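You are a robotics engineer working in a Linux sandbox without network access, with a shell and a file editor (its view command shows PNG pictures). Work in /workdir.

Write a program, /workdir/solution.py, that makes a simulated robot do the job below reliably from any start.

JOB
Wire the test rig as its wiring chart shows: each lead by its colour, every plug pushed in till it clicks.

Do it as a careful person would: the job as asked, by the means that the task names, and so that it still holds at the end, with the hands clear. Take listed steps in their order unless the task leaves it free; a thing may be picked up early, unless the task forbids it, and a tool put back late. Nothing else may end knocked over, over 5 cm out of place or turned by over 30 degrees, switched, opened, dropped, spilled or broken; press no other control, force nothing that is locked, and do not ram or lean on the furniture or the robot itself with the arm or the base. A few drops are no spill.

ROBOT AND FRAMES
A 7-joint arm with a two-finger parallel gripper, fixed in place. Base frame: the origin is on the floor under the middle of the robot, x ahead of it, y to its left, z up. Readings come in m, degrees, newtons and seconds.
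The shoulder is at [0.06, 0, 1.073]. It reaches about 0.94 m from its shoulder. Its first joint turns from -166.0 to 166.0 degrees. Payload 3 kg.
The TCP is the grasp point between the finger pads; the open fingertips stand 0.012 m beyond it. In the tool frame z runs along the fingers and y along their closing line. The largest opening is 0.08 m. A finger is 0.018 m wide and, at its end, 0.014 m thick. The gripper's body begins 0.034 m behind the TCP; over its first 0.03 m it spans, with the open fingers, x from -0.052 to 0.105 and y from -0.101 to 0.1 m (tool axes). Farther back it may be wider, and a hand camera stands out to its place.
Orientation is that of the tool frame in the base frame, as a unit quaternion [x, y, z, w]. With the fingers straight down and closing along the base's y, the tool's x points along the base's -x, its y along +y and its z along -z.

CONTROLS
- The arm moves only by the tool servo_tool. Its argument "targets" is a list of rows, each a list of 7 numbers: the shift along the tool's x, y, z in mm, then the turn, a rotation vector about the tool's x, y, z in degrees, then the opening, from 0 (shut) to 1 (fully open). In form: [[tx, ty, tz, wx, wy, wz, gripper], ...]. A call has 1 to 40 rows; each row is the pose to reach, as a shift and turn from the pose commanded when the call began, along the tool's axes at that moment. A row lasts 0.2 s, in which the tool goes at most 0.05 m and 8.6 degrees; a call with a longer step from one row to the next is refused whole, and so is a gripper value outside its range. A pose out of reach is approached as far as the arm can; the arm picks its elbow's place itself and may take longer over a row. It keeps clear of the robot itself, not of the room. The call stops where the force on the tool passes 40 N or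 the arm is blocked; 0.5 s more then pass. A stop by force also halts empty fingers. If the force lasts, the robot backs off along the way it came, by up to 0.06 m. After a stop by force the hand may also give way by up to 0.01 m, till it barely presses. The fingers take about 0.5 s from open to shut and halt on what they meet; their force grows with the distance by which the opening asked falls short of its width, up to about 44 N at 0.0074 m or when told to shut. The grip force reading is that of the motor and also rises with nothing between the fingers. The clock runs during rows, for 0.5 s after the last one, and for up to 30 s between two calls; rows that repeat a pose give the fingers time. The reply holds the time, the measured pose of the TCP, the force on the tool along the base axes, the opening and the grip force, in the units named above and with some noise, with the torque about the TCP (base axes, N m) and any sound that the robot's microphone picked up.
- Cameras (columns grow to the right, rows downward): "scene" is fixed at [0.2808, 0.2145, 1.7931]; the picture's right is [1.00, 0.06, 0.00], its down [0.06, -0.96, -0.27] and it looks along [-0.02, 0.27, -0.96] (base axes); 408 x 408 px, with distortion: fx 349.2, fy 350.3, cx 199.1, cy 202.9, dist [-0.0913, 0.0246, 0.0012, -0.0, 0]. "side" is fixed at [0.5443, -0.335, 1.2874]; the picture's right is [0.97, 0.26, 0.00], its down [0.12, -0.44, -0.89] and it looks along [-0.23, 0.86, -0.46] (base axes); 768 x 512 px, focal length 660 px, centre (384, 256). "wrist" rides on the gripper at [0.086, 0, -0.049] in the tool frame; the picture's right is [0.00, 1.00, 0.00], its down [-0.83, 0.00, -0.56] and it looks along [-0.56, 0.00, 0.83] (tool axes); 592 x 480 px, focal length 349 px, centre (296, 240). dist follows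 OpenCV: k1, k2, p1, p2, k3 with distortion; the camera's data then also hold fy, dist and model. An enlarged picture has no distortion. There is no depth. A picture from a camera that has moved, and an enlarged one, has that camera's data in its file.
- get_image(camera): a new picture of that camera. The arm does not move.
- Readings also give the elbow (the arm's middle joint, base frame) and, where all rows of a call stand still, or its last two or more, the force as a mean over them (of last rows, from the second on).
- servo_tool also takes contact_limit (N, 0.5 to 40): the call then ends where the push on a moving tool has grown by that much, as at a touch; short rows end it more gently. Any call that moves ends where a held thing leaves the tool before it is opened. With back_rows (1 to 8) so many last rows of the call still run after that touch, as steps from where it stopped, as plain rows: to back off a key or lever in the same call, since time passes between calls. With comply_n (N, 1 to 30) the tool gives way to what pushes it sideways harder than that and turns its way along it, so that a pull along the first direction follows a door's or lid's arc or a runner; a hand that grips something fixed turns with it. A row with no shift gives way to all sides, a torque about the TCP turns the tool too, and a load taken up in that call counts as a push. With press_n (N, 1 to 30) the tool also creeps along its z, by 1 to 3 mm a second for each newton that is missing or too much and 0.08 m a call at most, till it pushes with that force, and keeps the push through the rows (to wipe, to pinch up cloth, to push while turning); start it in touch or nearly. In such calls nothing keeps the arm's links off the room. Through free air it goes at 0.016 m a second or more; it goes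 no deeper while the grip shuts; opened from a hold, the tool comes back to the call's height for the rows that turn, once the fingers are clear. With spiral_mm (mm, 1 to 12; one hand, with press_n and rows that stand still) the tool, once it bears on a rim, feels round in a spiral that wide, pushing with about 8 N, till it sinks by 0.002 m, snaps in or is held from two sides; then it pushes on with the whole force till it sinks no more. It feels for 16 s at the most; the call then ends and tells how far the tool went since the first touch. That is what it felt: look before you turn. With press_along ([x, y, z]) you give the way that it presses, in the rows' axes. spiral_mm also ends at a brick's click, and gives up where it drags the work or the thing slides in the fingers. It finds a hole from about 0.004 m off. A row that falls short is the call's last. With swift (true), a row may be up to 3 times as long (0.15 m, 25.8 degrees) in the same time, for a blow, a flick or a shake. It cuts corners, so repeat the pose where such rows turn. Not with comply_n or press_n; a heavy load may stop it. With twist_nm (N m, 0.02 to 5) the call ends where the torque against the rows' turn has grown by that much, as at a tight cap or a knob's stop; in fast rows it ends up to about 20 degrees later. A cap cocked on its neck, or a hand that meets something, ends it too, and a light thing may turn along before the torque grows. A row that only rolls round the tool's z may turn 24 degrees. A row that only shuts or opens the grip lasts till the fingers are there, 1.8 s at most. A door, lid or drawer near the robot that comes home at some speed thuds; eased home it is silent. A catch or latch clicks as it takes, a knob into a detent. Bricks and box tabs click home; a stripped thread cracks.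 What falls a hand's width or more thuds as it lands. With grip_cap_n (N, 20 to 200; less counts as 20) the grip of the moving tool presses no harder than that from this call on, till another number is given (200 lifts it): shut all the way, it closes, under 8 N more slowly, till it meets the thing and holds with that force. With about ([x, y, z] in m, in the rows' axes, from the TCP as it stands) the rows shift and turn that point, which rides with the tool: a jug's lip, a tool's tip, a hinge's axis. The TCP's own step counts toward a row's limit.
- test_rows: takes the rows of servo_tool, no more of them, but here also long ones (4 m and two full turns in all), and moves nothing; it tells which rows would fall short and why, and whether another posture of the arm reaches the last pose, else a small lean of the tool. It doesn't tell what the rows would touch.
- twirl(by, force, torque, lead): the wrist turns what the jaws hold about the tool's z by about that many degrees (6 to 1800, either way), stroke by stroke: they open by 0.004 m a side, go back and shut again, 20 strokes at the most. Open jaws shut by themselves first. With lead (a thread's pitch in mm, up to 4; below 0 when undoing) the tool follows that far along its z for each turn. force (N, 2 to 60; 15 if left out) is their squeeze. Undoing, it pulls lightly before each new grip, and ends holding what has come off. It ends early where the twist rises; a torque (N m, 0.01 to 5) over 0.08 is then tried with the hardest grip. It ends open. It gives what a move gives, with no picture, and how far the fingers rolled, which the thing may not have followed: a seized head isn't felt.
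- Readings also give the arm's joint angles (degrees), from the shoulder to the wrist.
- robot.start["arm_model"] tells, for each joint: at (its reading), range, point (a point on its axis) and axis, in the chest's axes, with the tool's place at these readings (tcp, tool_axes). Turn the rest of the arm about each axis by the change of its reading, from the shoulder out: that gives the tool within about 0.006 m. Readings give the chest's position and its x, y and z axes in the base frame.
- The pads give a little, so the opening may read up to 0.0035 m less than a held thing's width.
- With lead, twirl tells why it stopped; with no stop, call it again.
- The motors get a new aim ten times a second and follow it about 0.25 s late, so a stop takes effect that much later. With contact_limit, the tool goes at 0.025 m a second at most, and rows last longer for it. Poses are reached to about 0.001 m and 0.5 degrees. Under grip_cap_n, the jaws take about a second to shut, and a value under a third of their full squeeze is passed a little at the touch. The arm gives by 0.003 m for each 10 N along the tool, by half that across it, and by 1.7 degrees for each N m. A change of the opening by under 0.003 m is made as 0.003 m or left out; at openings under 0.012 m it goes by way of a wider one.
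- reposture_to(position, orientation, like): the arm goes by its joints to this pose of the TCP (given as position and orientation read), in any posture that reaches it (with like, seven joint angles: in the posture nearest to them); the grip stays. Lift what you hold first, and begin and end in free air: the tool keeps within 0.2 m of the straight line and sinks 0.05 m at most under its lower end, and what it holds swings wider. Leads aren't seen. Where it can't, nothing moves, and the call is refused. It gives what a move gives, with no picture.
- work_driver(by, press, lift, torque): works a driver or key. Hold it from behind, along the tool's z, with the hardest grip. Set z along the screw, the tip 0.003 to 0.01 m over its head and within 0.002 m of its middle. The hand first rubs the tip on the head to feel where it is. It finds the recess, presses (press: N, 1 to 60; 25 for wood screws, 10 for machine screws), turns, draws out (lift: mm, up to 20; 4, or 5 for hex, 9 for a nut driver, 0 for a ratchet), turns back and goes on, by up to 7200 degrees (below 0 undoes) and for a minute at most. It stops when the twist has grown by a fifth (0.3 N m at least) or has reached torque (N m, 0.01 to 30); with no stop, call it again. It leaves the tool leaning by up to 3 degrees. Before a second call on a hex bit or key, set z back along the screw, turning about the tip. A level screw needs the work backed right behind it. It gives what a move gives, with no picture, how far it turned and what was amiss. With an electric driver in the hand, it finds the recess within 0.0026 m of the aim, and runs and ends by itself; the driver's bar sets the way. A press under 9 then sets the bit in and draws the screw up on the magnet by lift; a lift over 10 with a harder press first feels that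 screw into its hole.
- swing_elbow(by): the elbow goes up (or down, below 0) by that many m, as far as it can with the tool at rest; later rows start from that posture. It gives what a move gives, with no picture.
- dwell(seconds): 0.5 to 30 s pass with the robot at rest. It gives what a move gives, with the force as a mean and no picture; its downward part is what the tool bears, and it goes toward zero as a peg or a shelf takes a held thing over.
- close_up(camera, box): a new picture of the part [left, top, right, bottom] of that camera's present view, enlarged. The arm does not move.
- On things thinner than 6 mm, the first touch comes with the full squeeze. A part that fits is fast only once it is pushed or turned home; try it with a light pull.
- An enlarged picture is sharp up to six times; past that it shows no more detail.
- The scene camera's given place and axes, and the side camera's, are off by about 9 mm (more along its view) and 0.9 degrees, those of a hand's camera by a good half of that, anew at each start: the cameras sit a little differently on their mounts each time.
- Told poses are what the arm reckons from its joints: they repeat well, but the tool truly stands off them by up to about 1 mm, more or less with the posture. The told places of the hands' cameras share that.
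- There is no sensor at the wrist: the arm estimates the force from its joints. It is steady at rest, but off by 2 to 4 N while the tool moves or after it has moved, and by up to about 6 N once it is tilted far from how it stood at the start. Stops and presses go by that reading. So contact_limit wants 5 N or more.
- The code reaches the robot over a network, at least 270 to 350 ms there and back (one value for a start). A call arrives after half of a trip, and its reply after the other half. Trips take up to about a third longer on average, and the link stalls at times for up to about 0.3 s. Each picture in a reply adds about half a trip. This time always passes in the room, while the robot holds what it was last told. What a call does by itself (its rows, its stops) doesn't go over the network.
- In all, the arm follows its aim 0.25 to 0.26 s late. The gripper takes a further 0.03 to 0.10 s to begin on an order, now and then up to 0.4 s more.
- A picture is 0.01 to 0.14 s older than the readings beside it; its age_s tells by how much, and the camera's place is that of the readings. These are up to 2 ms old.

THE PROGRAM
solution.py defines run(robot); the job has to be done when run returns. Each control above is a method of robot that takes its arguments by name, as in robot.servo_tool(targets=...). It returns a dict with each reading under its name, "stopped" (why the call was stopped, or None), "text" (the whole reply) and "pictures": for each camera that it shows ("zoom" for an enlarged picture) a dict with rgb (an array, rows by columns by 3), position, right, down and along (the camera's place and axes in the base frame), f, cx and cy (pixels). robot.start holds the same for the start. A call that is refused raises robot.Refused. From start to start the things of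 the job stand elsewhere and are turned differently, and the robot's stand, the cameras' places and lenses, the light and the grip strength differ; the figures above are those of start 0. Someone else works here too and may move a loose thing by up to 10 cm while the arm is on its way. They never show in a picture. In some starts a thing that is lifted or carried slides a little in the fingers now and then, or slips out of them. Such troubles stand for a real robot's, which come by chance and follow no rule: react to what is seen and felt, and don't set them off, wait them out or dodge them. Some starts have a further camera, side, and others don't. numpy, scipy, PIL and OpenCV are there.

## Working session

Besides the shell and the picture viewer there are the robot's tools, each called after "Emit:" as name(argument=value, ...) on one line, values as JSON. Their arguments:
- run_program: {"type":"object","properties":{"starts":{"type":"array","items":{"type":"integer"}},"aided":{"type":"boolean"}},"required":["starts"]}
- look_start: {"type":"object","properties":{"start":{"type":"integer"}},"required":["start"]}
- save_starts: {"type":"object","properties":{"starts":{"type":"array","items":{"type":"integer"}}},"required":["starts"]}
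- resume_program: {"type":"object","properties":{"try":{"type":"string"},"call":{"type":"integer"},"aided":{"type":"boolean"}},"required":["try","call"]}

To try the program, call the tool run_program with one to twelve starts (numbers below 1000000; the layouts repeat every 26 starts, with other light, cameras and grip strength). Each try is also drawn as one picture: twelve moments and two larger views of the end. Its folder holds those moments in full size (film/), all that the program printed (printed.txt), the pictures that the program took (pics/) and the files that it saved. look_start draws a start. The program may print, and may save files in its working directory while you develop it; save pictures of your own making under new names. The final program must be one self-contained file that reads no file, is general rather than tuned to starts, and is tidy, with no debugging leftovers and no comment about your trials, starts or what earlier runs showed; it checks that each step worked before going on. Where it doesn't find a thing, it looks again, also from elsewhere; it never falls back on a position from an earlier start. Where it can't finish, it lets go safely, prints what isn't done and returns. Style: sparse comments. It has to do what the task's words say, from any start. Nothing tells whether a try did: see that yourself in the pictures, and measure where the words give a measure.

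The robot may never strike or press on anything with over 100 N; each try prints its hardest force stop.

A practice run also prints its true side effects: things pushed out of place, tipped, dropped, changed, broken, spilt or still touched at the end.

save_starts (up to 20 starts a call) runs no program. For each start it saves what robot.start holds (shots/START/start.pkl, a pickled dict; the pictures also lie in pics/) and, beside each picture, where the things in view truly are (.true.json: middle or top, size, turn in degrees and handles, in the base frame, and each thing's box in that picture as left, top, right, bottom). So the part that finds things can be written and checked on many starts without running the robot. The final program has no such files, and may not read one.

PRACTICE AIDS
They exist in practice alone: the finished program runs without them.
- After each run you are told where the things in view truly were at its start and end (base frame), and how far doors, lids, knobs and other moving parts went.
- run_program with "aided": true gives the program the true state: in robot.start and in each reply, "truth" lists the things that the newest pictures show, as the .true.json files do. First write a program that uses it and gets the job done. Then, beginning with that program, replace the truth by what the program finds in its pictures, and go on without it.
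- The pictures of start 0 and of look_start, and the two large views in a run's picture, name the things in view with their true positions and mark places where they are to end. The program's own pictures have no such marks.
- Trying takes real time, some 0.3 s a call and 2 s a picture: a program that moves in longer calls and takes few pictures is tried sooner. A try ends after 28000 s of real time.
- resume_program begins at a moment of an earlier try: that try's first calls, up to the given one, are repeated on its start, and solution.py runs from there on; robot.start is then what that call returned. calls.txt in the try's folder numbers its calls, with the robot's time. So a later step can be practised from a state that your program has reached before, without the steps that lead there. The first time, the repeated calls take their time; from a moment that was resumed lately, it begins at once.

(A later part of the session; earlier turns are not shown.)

Emit:
run_program(starts=[1001,1002,1003,1004,1005,1006,1007,1008,1009,1010,1011,1012])

```text
start 1001: the program ran to its end; ended at 1230 s after 527 calls; force stops 0; side effects: none; picture: runs/036_start1001/film.png
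truly, at the start (base frame, m): blue lead middle [0.385, 0.468, 0.743]; blue plug middle [0.486, 0.487, 0.746], turned -94.0 degrees; blue plug middle [0.479, 0.433, 0.747], turned -95.0 degrees; yellow lead middle [0.475, 0.425, 0.743]; yellow plug middle [0.576, 0.443, 0.746], turned -95.0 degrees; yellow plug middle [0.572, 0.391, 0.746], turned -95.0 degrees; white lead middle [0.477, 0.279, 0.743]; white plug middle [0.56, 0.34, 0.746], turned -68.0 degrees; white plug middle [0.579, 0.292, 0.746], turned -68.0 degrees; green lead middle [0.491, 0.179, 0.744]; green plug middle [0.581, 0.223, 0.746], turned -78.0 degrees; green plug middle [0.592, 0.172, 0.746], turned -81.0 degrees; orange lead middle [0.497, 0.096, 0.744]; orange plug middle [0.597, 0.095, 0.747], turned -107.0 degrees; orange plug middle [0.585, 0.043, 0.746], turned -105.0 degrees; red lead middle [0.441, -0.06, 0.743]
truly, at the end (base frame, m): blue lead middle [0.537, 0.49, 0.764]; blue plug middle [0.631, 0.554, 0.782], turned -91.0 degrees; blue plug middle [0.631, 0.426, 0.782], turned -90.0 degrees; yellow lead middle [0.537, 0.433, 0.761]; yellow plug middle [0.633, 0.49, 0.782], turned -90.0 degrees; yellow plug middle [0.633, 0.374, 0.782], turned -90.0 degrees; white lead middle [0.541, 0.238, 0.762]; white plug middle [0.633, 0.322, 0.782], turned -90.0 degrees; white plug middle [0.633, 0.154, 0.782], turned -90.0 degrees; green lead middle [0.546, 0.165, 0.761]; green plug middle [0.631, 0.27, 0.782], turned -90.0 degrees; green plug middle [0.631, 0.09, 0.782], turned -90.0 degrees; orange lead middle [0.58, 0.146, 0.769]; orange plug middle [0.631, 0.026, 0.782], turned -90.0 degrees; orange plug middle [0.631, 0.218, 0.782], turned -90.0 degrees; red lead middle [0.536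, -0.058, 0.762]

start 1002: the program ran to its end; ended at 1251 s after 545 calls; force stops 0; side effects: none; picture: runs/036_start1002/film.png
truly, at the start (base frame, m): blue lead middle [0.119, 0.632, 0.743]; blue plug middle [0.14, 0.731, 0.746], turned -27.0 degrees; blue plug middle [0.186, 0.708, 0.746], turned -27.0 degrees; yellow lead middle [0.154, 0.45, 0.742]; yellow plug middle [0.224, 0.525, 0.747], turned -59.0 degrees; yellow plug middle [0.253, 0.48, 0.746], turned -58.0 degrees; white lead middle [0.221, 0.533, 0.743]; white plug middle [0.309, 0.588, 0.746], turned -73.0 degrees; white plug middle [0.324, 0.538, 0.746], turned -73.0 degrees; green lead middle [0.362, 0.305, 0.743]; green plug middle [0.39, 0.418, 0.746], turned -20.0 degrees; green plug middle [0.426, 0.362, 0.746], turned -26.0 degrees; orange lead middle [0.474, 0.285, 0.743]; orange plug middle [0.52, 0.372, 0.746], turned -44.0 degrees; orange plug middle [0.563, 0.339, 0.746], turned -44.0 degrees; red lead middle [0.513, 0.156, 0.743]
truly, at the end (base frame, m): blue lead middle [0.176, 0.655, 0.761]; blue plug middle [0.196, 0.767, 0.782], turned -45.0 degrees; blue plug middle [0.286, 0.676, 0.782], turned -44.0 degrees; yellow lead middle [0.242, 0.702, 0.802]; yellow plug middle [0.243, 0.723, 0.782], turned 136.0 degrees; yellow plug middle [0.324, 0.641, 0.782], turned -46.0 degrees; white lead middle [0.354, 0.481, 0.764]; white plug middle [0.361, 0.605, 0.782], turned -45.0 degrees; white plug middle [0.48, 0.486, 0.782], turned -45.0 degrees; green lead middle [0.399, 0.441, 0.76]; green plug middle [0.396, 0.566, 0.782], turned -45.0 degrees; green plug middle [0.524, 0.439, 0.782], turned -45.0 degrees; orange lead middle [0.441, 0.4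, 0.763]; orange plug middle [0.433, 0.529, 0.782], turned -45.0 degrees; orange plug middle [0.569, 0.394, 0.782], turned -45.0 degrees; red lead middle [0.561, 0.268, 0.762]

start 1003: the program ran to its end; ended at 1290 s after 564 calls; force stops 0; side effects: none; picture: runs/036_start1003/film.png
truly, at the start (base frame, m): blue lead middle [0.076, 0.648, 0.743]; blue plug middle [0.11, 0.743, 0.746], turned -35.0 degrees; blue plug middle [0.153, 0.713, 0.746], turned -35.0 degrees; yellow lead middle [0.188, 0.578, 0.743]; yellow plug middle [0.232, 0.671, 0.746], turned -40.0 degrees; yellow plug middle [0.272, 0.638, 0.746], turned -40.0 degrees; white lead middle [0.285, 0.44, 0.744]; white plug middle [0.281, 0.542, 0.746], turned -12.0 degrees; white plug middle [0.332, 0.533, 0.747], turned -14.0 degrees; green lead middle [0.333, 0.417, 0.744]; green plug middle [0.399, 0.496, 0.746], turned -53.0 degrees; green plug middle [0.425, 0.452, 0.746], turned -54.0 degrees; orange lead middle [0.404, 0.26, 0.746]; orange plug middle [0.394, 0.361, 0.746], turned -8.0 degrees; orange plug middle [0.445, 0.351, 0.747], turned -11.0 degrees; red lead middle [0.41, 0.242, 0.743]
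truly, at the end (base frame, m): blue lead middle [0.141, 0.693, 0.764]; blue plug middle [0.16, 0.802, 0.782], turned -45.0 degrees; blue plug middle [0.251, 0.712, 0.782], turned -46.0 degrees; yellow lead middle [0.18, 0.651, 0.761]; yellow plug middle [0.207, 0.759, 0.782], turned -46.0 degrees; yellow plug middle [0.289, 0.677, 0.782], turned -46.0 degrees; white lead middle [0.322, 0.515, 0.76]; white plug middle [0.326, 0.64, 0.782], turned -45.0 degrees; white plug middle [0.445, 0.521, 0.782], turned -45.0 degrees; green lead middle [0.363, 0.475, 0.762]; green plug middle [0.361, 0.601, 0.782], turned -45.0 degrees; green plug middle [0.488, 0.474, 0.782], turned -46.0 degrees; orange lead middle [0.404, 0.435, 0.766]; orange plug middle [0.398, 0.565, 0.782], turned -45.0 degrees; orange plug middle [0.534, 0.429, 0.782], turned -45.0 degrees; red lead middle [0.526, 0.303, 0.762]

start 1004: the program ran to its end; ended at 1247 s after 541 calls; force stops 0; side effects: none; picture: runs/036_start1004/film.png
truly, at the start (base frame, m): blue lead middle [-0.004, 0.691, 0.743]; blue plug middle [0.059, 0.77, 0.746], turned -54.0 degrees; blue plug middle [0.09, 0.728, 0.746], turned -54.0 degrees; yellow lead middle [0.078, 0.599, 0.743]; yellow plug middle [0.156, 0.667, 0.746], turned -64.0 degrees; yellow plug middle [0.179, 0.62, 0.746], turned -64.0 degrees; white lead middle [0.211, 0.503, 0.746]; white plug middle [0.255, 0.567, 0.747], turned 157.0 degrees; white plug middle [0.298, 0.568, 0.746], turned 121.0 degrees; green lead middle [0.281, 0.434, 0.743]; green plug middle [0.374, 0.469, 0.746], turned -86.0 degrees; green plug middle [0.381, 0.417, 0.746], turned -83.0 degrees; orange lead middle [0.451, 0.31, 0.743]; orange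 plug middle [0.456, 0.41, 0.746], turned -17.0 degrees; orange plug middle [0.505, 0.395, 0.746], turned -17.0 degrees; red lead middle [0.425, 0.269, 0.744]
truly, at the end (base frame, m): blue lead middle [0.14, 0.691, 0.763]; blue plug middle [0.16, 0.802, 0.782], turned -45.0 degrees; blue plug middle [0.251, 0.712, 0.782], turned -45.0 degrees; yellow lead middle [0.18, 0.65, 0.762]; yellow plug middle [0.207, 0.759, 0.782], turned -45.0 degrees; yellow plug middle [0.289, 0.677, 0.782], turned -45.0 degrees; white lead middle [0.336, 0.51, 0.773]; white plug middle [0.445, 0.521, 0.782], turned 135.0 degrees; white plug middle [0.326, 0.64, 0.782], turned 135.0 degrees; green lead middle [0.363, 0.475, 0.761]; green plug middle [0.361, 0.601, 0.782], turned -45.0 degrees; green plug middle [0.488, 0.474, 0.782], turned -45.0 degrees; orange lead middle [0.405, 0.438, 0.765]; orange plug middle [0.398, 0.565, 0.782], turned -45.0 degrees; orange plug middle [0.534, 0.429, 0.782], turned -45.0 degrees; red lead middle [0.526, 0.303, 0.762]

start 1005: the program ran to its end; ended at 1105 s after 496 calls; force stops 0; side effects: none; picture: runs/036_start1005/film.png
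truly, at the start (base frame, m): blue lead middle [-0.004, 0.718, 0.743]; blue plug middle [0.074, 0.782, 0.746], turned -66.0 degrees; blue plug middle [0.095, 0.734, 0.746], turned -66.0 degrees; yellow lead middle [0.12, 0.6, 0.743]; yellow plug middle [0.168, 0.69, 0.746], turned -43.0 degrees; yellow plug middle [0.206, 0.655, 0.746], turned -43.0 degrees; white lead middle [0.245, 0.509, 0.743]; white plug middle [0.249, 0.612, 0.746], turned -17.0 degrees; white plug middle [0.299, 0.596, 0.746], turned -17.0 degrees; green lead middle [0.337, 0.432, 0.743]; green plug middle [0.392, 0.517, 0.746], turned -48.0 degrees; green plug middle [0.427, 0.478, 0.746], turned -48.0 degrees; orange lead middle [0.424, 0.344, 0.743]; orange plug middle [0.469, 0.435, 0.746], turned -41.0 degrees; orange plug middle [0.508, 0.4, 0.746], turned -41.0 degrees; red lead middle [0.405, 0.208, 0.742]
truly, at the end (base frame, m): blue lead middle [0.14, 0.691, 0.763]; blue plug middle [0.16, 0.802, 0.782], turned -45.0 degrees; blue plug middle [0.251, 0.712, 0.782], turned -45.0 degrees; yellow lead middle [0.18, 0.65, 0.761]; yellow plug middle [0.207, 0.759, 0.782], turned -45.0 degrees; yellow plug middle [0.289, 0.677, 0.782], turned -45.0 degrees; white lead middle [0.321, 0.515, 0.762]; white plug middle [0.326, 0.64, 0.782], turned -45.0 degrees; white plug middle [0.445, 0.521, 0.782], turned -45.0 degrees; green lead middle [0.364, 0.476, 0.761]; green plug middle [0.361, 0.602, 0.782], turned -45.0 degrees; green plug middle [0.488, 0.474, 0.782], turned -45.0 degrees; orange lead middle [0.403, 0.439, 0.766]; orange plug middle [0.398, 0.565, 0.782], turned -45.0 degrees; orange plug middle [0.534, 0.429, 0.782], turned -45.0 degrees; red lead middle [0.526, 0.303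, 0.762]

start 1006: the program ran to its end; ended at 1236 s after 535 calls; force stops 0; side effects: none; picture: runs/036_start1006/film.png
truly, at the start (base frame, m): blue lead middle [0.03, 0.677, 0.743]; blue plug middle [0.084, 0.762, 0.746], turned -48.0 degrees; blue plug middle [0.119, 0.723, 0.746], turned -48.0 degrees; yellow lead middle [0.119, 0.546, 0.743]; yellow plug middle [0.163, 0.639, 0.746], turned -40.0 degrees; yellow plug middle [0.203, 0.606, 0.746], turned -40.0 degrees; white lead middle [0.277, 0.477, 0.744]; white plug middle [0.284, 0.578, 0.746], turned -17.0 degrees; white plug middle [0.331, 0.566, 0.747], turned -20.0 degrees; green lead middle [0.341, 0.43, 0.744]; green plug middle [0.373, 0.522, 0.746], turned -36.0 degrees; green plug middle [0.416, 0.499, 0.746], turned -32.0 degrees; orange lead middle [0.409, 0.299, 0.743]; orange plug middle [0.46, 0.386, 0.746], turned -45.0 degrees; orange plug middle [0.496, 0.349, 0.746], turned -45.0 degrees; red lead middle [0.442, 0.169, 0.742]
truly, at the end (base frame, m): blue lead middle [0.14, 0.691, 0.763]; blue plug middle [0.16, 0.802, 0.782], turned -46.0 degrees; blue plug middle [0.251, 0.712, 0.782], turned -45.0 degrees; yellow lead middle [0.18, 0.65, 0.762]; yellow plug middle [0.207, 0.759, 0.782], turned -45.0 degrees; yellow plug middle [0.289, 0.677, 0.782], turned -45.0 degrees; white lead middle [0.332, 0.51, 0.759]; white plug middle [0.326, 0.64, 0.782], turned -45.0 degrees; white plug middle [0.445, 0.521, 0.782], turned -45.0 degrees; green lead middle [0.356, 0.486, 0.761]; green plug middle [0.361, 0.601, 0.782], turned -45.0 degrees; green plug middle [0.488, 0.474, 0.782], turned -46.0 degrees; orange lead middle [0.405, 0.436, 0.763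]; orange plug middle [0.398, 0.565, 0.782], turned -45.0 degrees; orange plug middle [0.534, 0.429, 0.782], turned -45.0 degrees; red lead middle [0.526, 0.303, 0.762]

start 1007: the program ran to its end; ended at 1153 s after 508 calls; force stops 0; side effects: none; picture: runs/036_start1007/film.png
truly, at the start (base frame, m): blue lead middle [-0.029, 0.627, 0.741]; blue plug middle [0.051, 0.689, 0.746], turned -67.0 degrees; blue plug middle [0.071, 0.641, 0.746], turned -67.0 degrees; yellow lead middle [0.137, 0.632, 0.743]; yellow plug middle [0.169, 0.73, 0.746], turned -32.0 degrees; yellow plug middle [0.213, 0.703, 0.746], turned -32.0 degrees; white lead middle [0.268, 0.455, 0.743]; white plug middle [0.268, 0.557, 0.746], turned -15.0 degrees; white plug middle [0.318, 0.544, 0.746], turned -15.0 degrees; green lead middle [0.354, 0.35, 0.743]; green plug middle [0.355, 0.45, 0.746], turned -17.0 degrees; green plug middle [0.406, 0.436, 0.746], turned -15.0 degrees; orange lead middle [0.355, 0.279, 0.746]; orange plug middle [0.435, 0.351, 0.747], turned -55.0 degrees; orange plug middle [0.43, 0.322, 0.746], turned -45.0 degrees; red lead middle [0.418, 0.234, 0.743]
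truly, at the end (base frame, m): blue lead middle [0.139, 0.691, 0.763]; blue plug middle [0.16, 0.802, 0.782], turned -46.0 degrees; blue plug middle [0.251, 0.712, 0.782], turned -46.0 degrees; yellow lead middle [0.18, 0.651, 0.761]; yellow plug middle [0.207, 0.759, 0.782], turned -45.0 degrees; yellow plug middle [0.289, 0.677, 0.782], turned -45.0 degrees; white lead middle [0.321, 0.516, 0.76]; white plug middle [0.326, 0.64, 0.782], turned -45.0 degrees; white plug middle [0.445, 0.521, 0.782], turned -45.0 degrees; green lead middle [0.364, 0.474, 0.762]; green plug middle [0.361, 0.601, 0.782], turned -45.0 degrees; green plug middle [0.488, 0.474, 0.782], turned -45.0 degrees; orange lead middle [0.404, 0.436, 0.765]; orange plug middle [0.398, 0.565, 0.782], turned -45.0 degrees; orange plug middle [0.534, 0.429, 0.782], turned -45.0 degrees; red lead middle [0.526, 0.303, 0.762]

start 1008: the program ran to its end; ended at 1135 s after 498 calls; force stops 0; side effects: none; picture: runs/036_start1008/film.png
truly, at the start (base frame, m): blue lead middle [0.031, 0.657, 0.743]; blue plug middle [0.057, 0.755, 0.746], turned -30.0 degrees; blue plug middle [0.102, 0.729, 0.746], turned -30.0 degrees; yellow lead middle [0.112, 0.586, 0.743]; yellow plug middle [0.184, 0.66, 0.746], turned -59.0 degrees; yellow plug middle [0.211, 0.615, 0.746], turned -59.0 degrees; white lead middle [0.231, 0.477, 0.743]; white plug middle [0.247, 0.578, 0.746], turned -24.0 degrees; white plug middle [0.295, 0.558, 0.746], turned -24.0 degrees; green lead middle [0.34, 0.421, 0.743]; green plug middle [0.411, 0.492, 0.746], turned -60.0 degrees; green plug middle [0.437, 0.448, 0.746], turned -60.0 degrees; orange lead middle [0.36, 0.299, 0.743]; orange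 plug middle [0.422, 0.379, 0.746], turned -53.0 degrees; orange plug middle [0.453, 0.337, 0.746], turned -53.0 degrees; red lead middle [0.536, 0.229, 0.743]
truly, at the end (base frame, m): blue lead middle [0.14, 0.691, 0.763]; blue plug middle [0.16, 0.802, 0.782], turned -45.0 degrees; blue plug middle [0.251, 0.712, 0.782], turned -45.0 degrees; yellow lead middle [0.18, 0.65, 0.762]; yellow plug middle [0.207, 0.759, 0.782], turned -45.0 degrees; yellow plug middle [0.289, 0.677, 0.782], turned -45.0 degrees; white lead middle [0.319, 0.517, 0.762]; white plug middle [0.326, 0.64, 0.782], turned -45.0 degrees; white plug middle [0.445, 0.521, 0.782], turned -45.0 degrees; green lead middle [0.377, 0.467, 0.762]; green plug middle [0.361, 0.602, 0.782], turned -45.0 degrees; green plug middle [0.488, 0.474, 0.782], turned -45.0 degrees; orange lead middle [0.4, 0.443, 0.763]; orange plug middle [0.398, 0.565, 0.782], turned -45.0 degrees; orange plug middle [0.534, 0.429, 0.782], turned -45.0 degrees; red lead middle [0.526, 0.303, 0.762]

start 1009: the program ran to its end; ended at 1394 s after 606 calls; force stops 0; side effects: none; picture: runs/036_start1009/film.png
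truly, at the start (base frame, m): blue lead middle [0.464, 0.508, 0.744]; blue plug middle [0.547, 0.567, 0.746], turned -70.0 degrees; blue plug middle [0.563, 0.518, 0.747], turned -70.0 degrees; yellow lead middle [0.532, 0.527, 0.75]; yellow plug middle [0.586, 0.469, 0.748], turned 63.0 degrees; yellow plug middle [0.576, 0.432, 0.747], turned 13.0 degrees; white lead middle [0.493, 0.276, 0.744]; white plug middle [0.569, 0.345, 0.746], turned -62.0 degrees; white plug middle [0.593, 0.299, 0.746], turned -62.0 degrees; green lead middle [0.439, 0.249, 0.743]; green plug middle [0.538, 0.228, 0.747], turned -117.0 degrees; green plug middle [0.514, 0.182, 0.746], turned -117.0 degrees; orange lead middle [0.466, 0.077, 0.743]; orange plug middle [0.567, 0.083, 0.746], turned -102.0 degrees; orange plug middle [0.556, 0.032, 0.746], turned -102.0 degrees; red lead middle [0.483, -0.135, 0.743]
truly, at the end (base frame, m): blue lead middle [0.536, 0.49, 0.766]; blue plug middle [0.631, 0.554, 0.782], turned -90.0 degrees; blue plug middle [0.631, 0.426, 0.782], turned -90.0 degrees; yellow lead middle [0.537, 0.434, 0.764]; yellow plug middle [0.633, 0.374, 0.782], turned 90.0 degrees; yellow plug middle [0.633, 0.49, 0.782], turned 90.0 degrees; white lead middle [0.542, 0.237, 0.76]; white plug middle [0.633, 0.322, 0.782], turned -90.0 degrees; white plug middle [0.633, 0.154, 0.782], turned -90.0 degrees; green lead middle [0.543, 0.179, 0.764]; green plug middle [0.631, 0.27, 0.782], turned -90.0 degrees; green plug middle [0.631, 0.09, 0.782], turned -90.0 degrees; orange lead middle [0.545, 0.122, 0.763]; orange plug middle [0.631, 0.218, 0.782], turned -90.0 degrees; orange plug middle [0.631, 0.026, 0.782], turned -90.0 degrees; red lead middle [0.536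, -0.058, 0.762]

start 1010: the program ran to its end; ended at 1196 s after 529 calls; force stops 0; side effects: none; picture: runs/036_start1010/film.png
truly, at the start (base frame, m): blue lead middle [0.48, 0.624, 0.743]; blue plug middle [0.577, 0.652, 0.746], turned -89.0 degrees; blue plug middle [0.578, 0.6, 0.746], turned -89.0 degrees; yellow lead middle [0.478, 0.482, 0.743]; yellow plug middle [0.581, 0.483, 0.746], turned -104.0 degrees; yellow plug middle [0.568, 0.433, 0.746], turned -104.0 degrees; white lead middle [0.492, 0.387, 0.743]; white plug middle [0.592, 0.364, 0.746], turned -118.0 degrees; white plug middle [0.568, 0.318, 0.746], turned -118.0 degrees; green lead middle [0.463, 0.195, 0.743]; green plug middle [0.55, 0.245, 0.746], turned -75.0 degrees; green plug middle [0.563, 0.195, 0.746], turned -75.0 degrees; orange lead middle [0.486, 0.046, 0.743]; orange plug middle [0.577, 0.09, 0.746], turned -79.0 degrees; orange plug middle [0.587, 0.038, 0.746], turned -79.0 degrees; red lead middle [0.492, -0.066, 0.743]
truly, at the end (base frame, m): blue lead middle [0.538, 0.541, 0.763]; blue plug middle [0.631, 0.604, 0.782], turned -91.0 degrees; blue plug middle [0.631, 0.476, 0.782], turned -91.0 degrees; yellow lead middle [0.537, 0.483, 0.761]; yellow plug middle [0.633, 0.54, 0.782], turned -91.0 degrees; yellow plug middle [0.633, 0.424, 0.782], turned -91.0 degrees; white lead middle [0.541, 0.288, 0.764]; white plug middle [0.633, 0.372, 0.782], turned -90.0 degrees; white plug middle [0.633, 0.204, 0.782], turned -90.0 degrees; green lead middle [0.544, 0.23, 0.76]; green plug middle [0.631, 0.32, 0.782], turned -90.0 degrees; green plug middle [0.631, 0.14, 0.782], turned -90.0 degrees; orange lead middle [0.545,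 0.172, 0.763]; orange plug middle [0.631, 0.268, 0.782], turned -90.0 degrees; orange plug middle [0.631, 0.076, 0.782], turned -90.0 degrees; red lead middle [0.536, -0.008, 0.762]

start 1011: the program ran to its end; ended at 1296 s after 542 calls; force stops 0; side effects: none; picture: runs/036_start1011/film.png
truly, at the start (base frame, m): blue lead middle [-0.036, 0.738, 0.743]; blue plug middle [0.058, 0.773, 0.746], turned -84.0 degrees; blue plug middle [0.064, 0.722, 0.746], turned -84.0 degrees; yellow lead middle [0.098, 0.519, 0.743]; yellow plug middle [0.146, 0.61, 0.746], turned -42.0 degrees; yellow plug middle [0.185, 0.575, 0.746], turned -42.0 degrees; white lead middle [0.199, 0.404, 0.743]; white plug middle [0.23, 0.503, 0.746], turned -32.0 degrees; white plug middle [0.274, 0.475, 0.746], turned -32.0 degrees; green lead middle [0.331, 0.34, 0.743]; green plug middle [0.331, 0.441, 0.746], turned -16.0 degrees; green plug middle [0.381, 0.427, 0.746], turned -15.0 degrees; orange lead middle [0.384, 0.298, 0.745]; orange plug middle [0.435, 0.38, 0.747], turned -45.0 degrees; orange plug middle [0.465, 0.359, 0.746], turned -41.0 degrees; red lead middle [0.4, 0.232, 0.744]
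truly, at the end (base frame, m): blue lead middle [0.104, 0.655, 0.763]; blue plug middle [0.125, 0.767, 0.782], turned -45.0 degrees; blue plug middle [0.216, 0.676, 0.782], turned -45.0 degrees; yellow lead middle [0.145, 0.614, 0.762]; yellow plug middle [0.172, 0.723, 0.782], turned -45.0 degrees; yellow plug middle [0.254, 0.641, 0.782], turned -45.0 degrees; white lead middle [0.283, 0.483, 0.762]; white plug middle [0.291, 0.604, 0.782], turned -45.0 degrees; white plug middle [0.409, 0.486, 0.782], turned -45.0 degrees; green lead middle [0.328, 0.44, 0.76]; green plug middle [0.326, 0.566, 0.782], turned -45.0 degrees; green plug middle [0.453, 0.439, 0.782], turned -45.0 degrees; orange lead middle [0.368, 0.403, 0.764]; orange plug middle [0.363, 0.529, 0.782], turned -45.0 degrees; orange plug middle [0.498, 0.394, 0.782], turned -45.0 degrees; red lead middle [0.485, 0.277, 0.761]

start 1012: the program ran to its end; ended at 1222 s after 534 calls; force stops 0; side effects: none; picture: runs/036_start1012/film.png
truly, at the start (base frame, m): blue lead middle [-0.004, 0.529, 0.741]; blue plug middle [0.051, 0.614, 0.746], turned -47.0 degrees; blue plug middle [0.086, 0.575, 0.746], turned -47.0 degrees; yellow lead middle [0.126, 0.492, 0.743]; yellow plug middle [0.19, 0.573, 0.746], turned -53.0 degrees; yellow plug middle [0.221, 0.531, 0.746], turned -53.0 degrees; white lead middle [0.185, 0.417, 0.743]; white plug middle [0.255, 0.493, 0.746], turned -57.0 degrees; white plug middle [0.283, 0.449, 0.746], turned -57.0 degrees; green lead middle [0.343, 0.333, 0.743]; green plug middle [0.359, 0.433, 0.746], turned -25.0 degrees; green plug middle [0.406, 0.411, 0.746], turned -25.0 degrees; orange lead middle [0.37, 0.276, 0.744];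 orange plug middle [0.427, 0.358, 0.747], turned -51.0 degrees; orange plug middle [0.462, 0.319, 0.746], turned -50.0 degrees; red lead middle [0.474, 0.22, 0.743]
truly, at the end (base frame, m): blue lead middle [0.139, 0.62, 0.763]; blue plug middle [0.16, 0.732, 0.782], turned -45.0 degrees; blue plug middle [0.251, 0.641, 0.782], turned -45.0 degrees; yellow lead middle [0.18, 0.579, 0.761]; yellow plug middle [0.207, 0.688, 0.782], turned -45.0 degrees; yellow plug middle [0.289, 0.606, 0.782], turned -45.0 degrees; white lead middle [0.317, 0.447, 0.764]; white plug middle [0.326, 0.569, 0.782], turned -45.0 degrees; white plug middle [0.445, 0.45, 0.782], turned -45.0 degrees; green lead middle [0.364, 0.405, 0.76]; green plug middle [0.361, 0.531, 0.782], turned -45.0 degrees; green plug middle [0.488, 0.404, 0.782], turned -45.0 degrees; orange lead middle [0.404, 0.366, 0.764]; orange plug middle [0.398, 0.494, 0.782], turned -45.0 degrees; orange plug middle [0.534, 0.358, 0.782], turned -45.0 degrees; red lead middle [0.526, 0.232, 0.762]
```

```bash
cd /workdir && md5sum solution.py && wc -l solution.py && ls -d runs/036* && ls runs/036_start1001 runs/036_start1001/film && ls runs/036_start1001/pics | tail -8
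```

```text
2fe9f362c13ad067f87cc3a66fadc167  solution.py
1489 solution.py
runs/036_start1001
runs/036_start1002
runs/036_start1003
runs/036_start1004
runs/036_start1005
runs/036_start1006
runs/036_start1007
runs/036_start1008
runs/036_start1009
runs/036_start1010
runs/036_start1011
runs/036_start1012
runs/036_start1001:
calls.txt
film
film.png
pics
printed.txt
solution.py

runs/036_start1001/film:
00_0s.png
01_37s.png
02_83s.png
03_124s.png
04_180s.png
05_260s.png
06_419s.png
07_584s.png
08_767s.png
09_898s.png
10_1057s.png
11_1230s.png
577_zoom.json
577_zoom.png
579_zoom.json
579_zoom.png
581_zoom.json
581_zoom.png
584_wrist.json
584_wrist.png
```

View /workdir/runs/036_start1001/film.png

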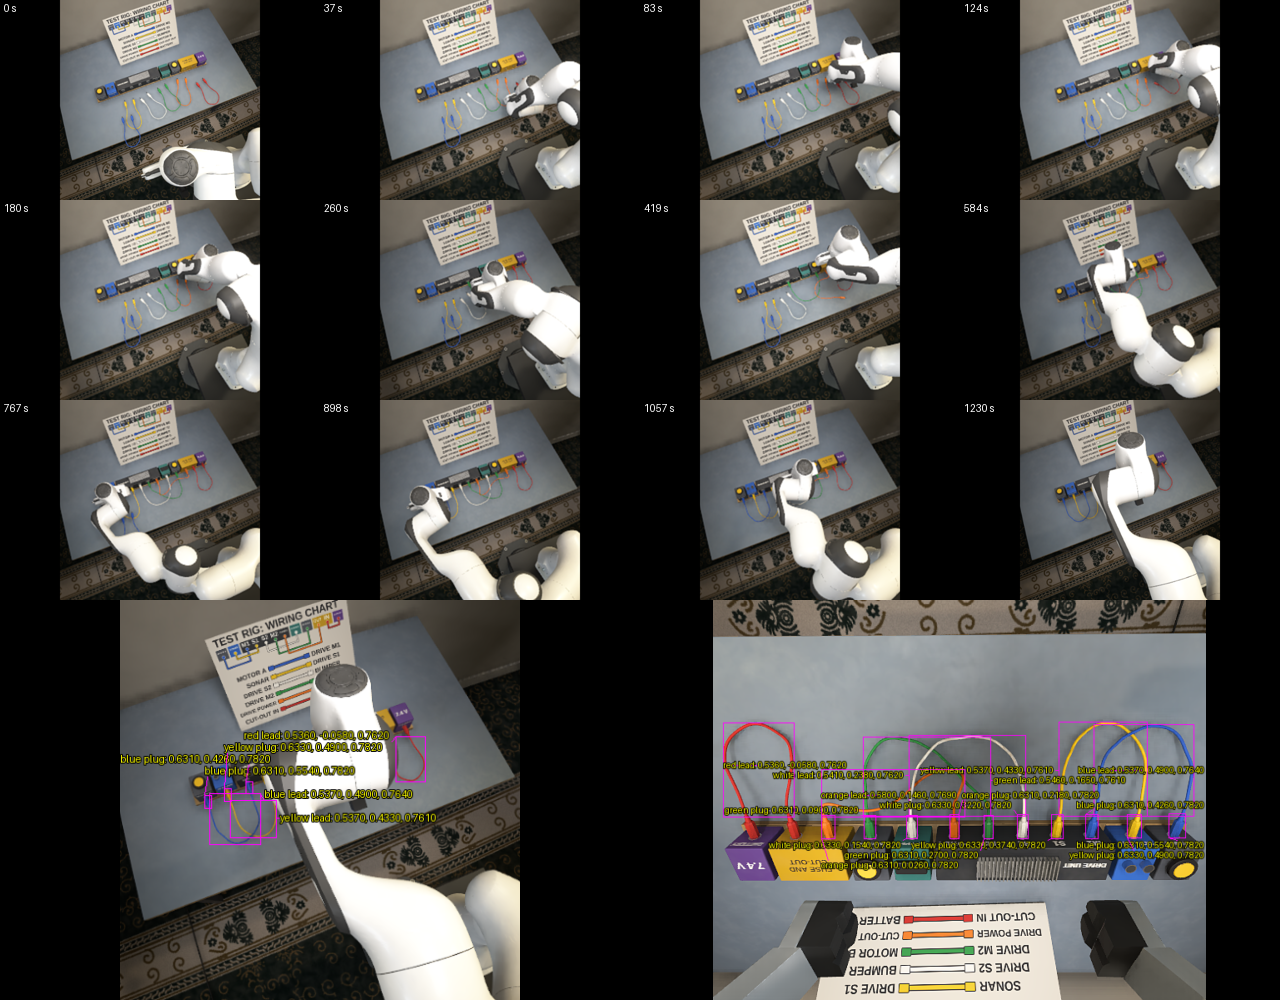

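```bash
cd /workdir && for d in runs/036_start*; do echo $d $(ls $d/pics/*.png | tail -6 | xargs -n1 basename); done; python3 -c "
from PIL import Image
print(Image.open('runs/036_start1001/film.png').size, Image.open('runs/036_start1001/film/11_1230s.png').size)"
```

```text
runs/036_start1001 539_zoom.png 575_zoom.png 577_zoom.png 579_zoom.png 581_zoom.png 584_wrist.png
runs/036_start1002 558_zoom.png 595_zoom.png 597_zoom.png 599_zoom.png 601_zoom.png 604_wrist.png
runs/036_start1003 576_zoom.png 612_zoom.png 614_zoom.png 616_zoom.png 618_zoom.png 621_wrist.png
runs/036_start1004 555_zoom.png 591_zoom.png 593_zoom.png 595_zoom.png 597_zoom.png 600_wrist.png
runs/036_start1005 507_zoom.png 544_zoom.png 546_zoom.png 548_zoom.png 550_zoom.png 553_wrist.png
runs/036_start1006 549_zoom.png 585_zoom.png 587_zoom.png 589_zoom.png 591_zoom.png 594_wrist.png
runs/036_start1007 518_zoom.png 555_zoom.png 557_zoom.png 559_zoom.png 561_zoom.png 564_wrist.png
runs/036_start1008 507_zoom.png 544_zoom.png 546_zoom.png 548_zoom.png 550_zoom.png 553_wrist.png
runs/036_start1009 622_zoom.png 658_zoom.png 660_zoom.png 662_zoom.png 664_zoom.png 667_wrist.png
runs/036_start1010 540_zoom.png 577_zoom.png 579_zoom.png 581_zoom.png 583_zoom.png 586_wrist.png
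runs/036_start1011 555_zoom.png 592_zoom.png 594_zoom.png 596_zoom.png 598_zoom.png 601_wrist.png
runs/036_start1012 546_zoom.png 582_zoom.png 584_zoom.png 586_zoom.png 588_zoom.png 591_wrist.png
(1280, 1000) (640, 400)
```

```bash
cd /workdir && cat > /tmp/mont.py <<'E'
import sys,glob
from PIL import Image, ImageDraw
pat,out=sys.argv[1],sys.argv[2]
ds=sorted(glob.glob(pat))
for part in range(0,len(ds),6):
    sub=ds[part:part+6]
    W=Image.new('RGB',(592*3,480*2))
    for i,d in enumerate(sub):
        f=sorted(glob.glob(d+'/pics/*_wrist.png'))[-1]
        im=Image.open(f).convert('RGB').resize((592,480))
        ImageDraw.Draw(im).text((5,5),d.split('start')[-1],fill=(255,255,0))
        W.paste(im,(592*(i%3),480*(i//3)))
    W.save(f'{out}_{part//6}.png')
E
python3 /tmp/mont.py 'runs/036_start*' /tmp/end36
```

```text
(no output)
```

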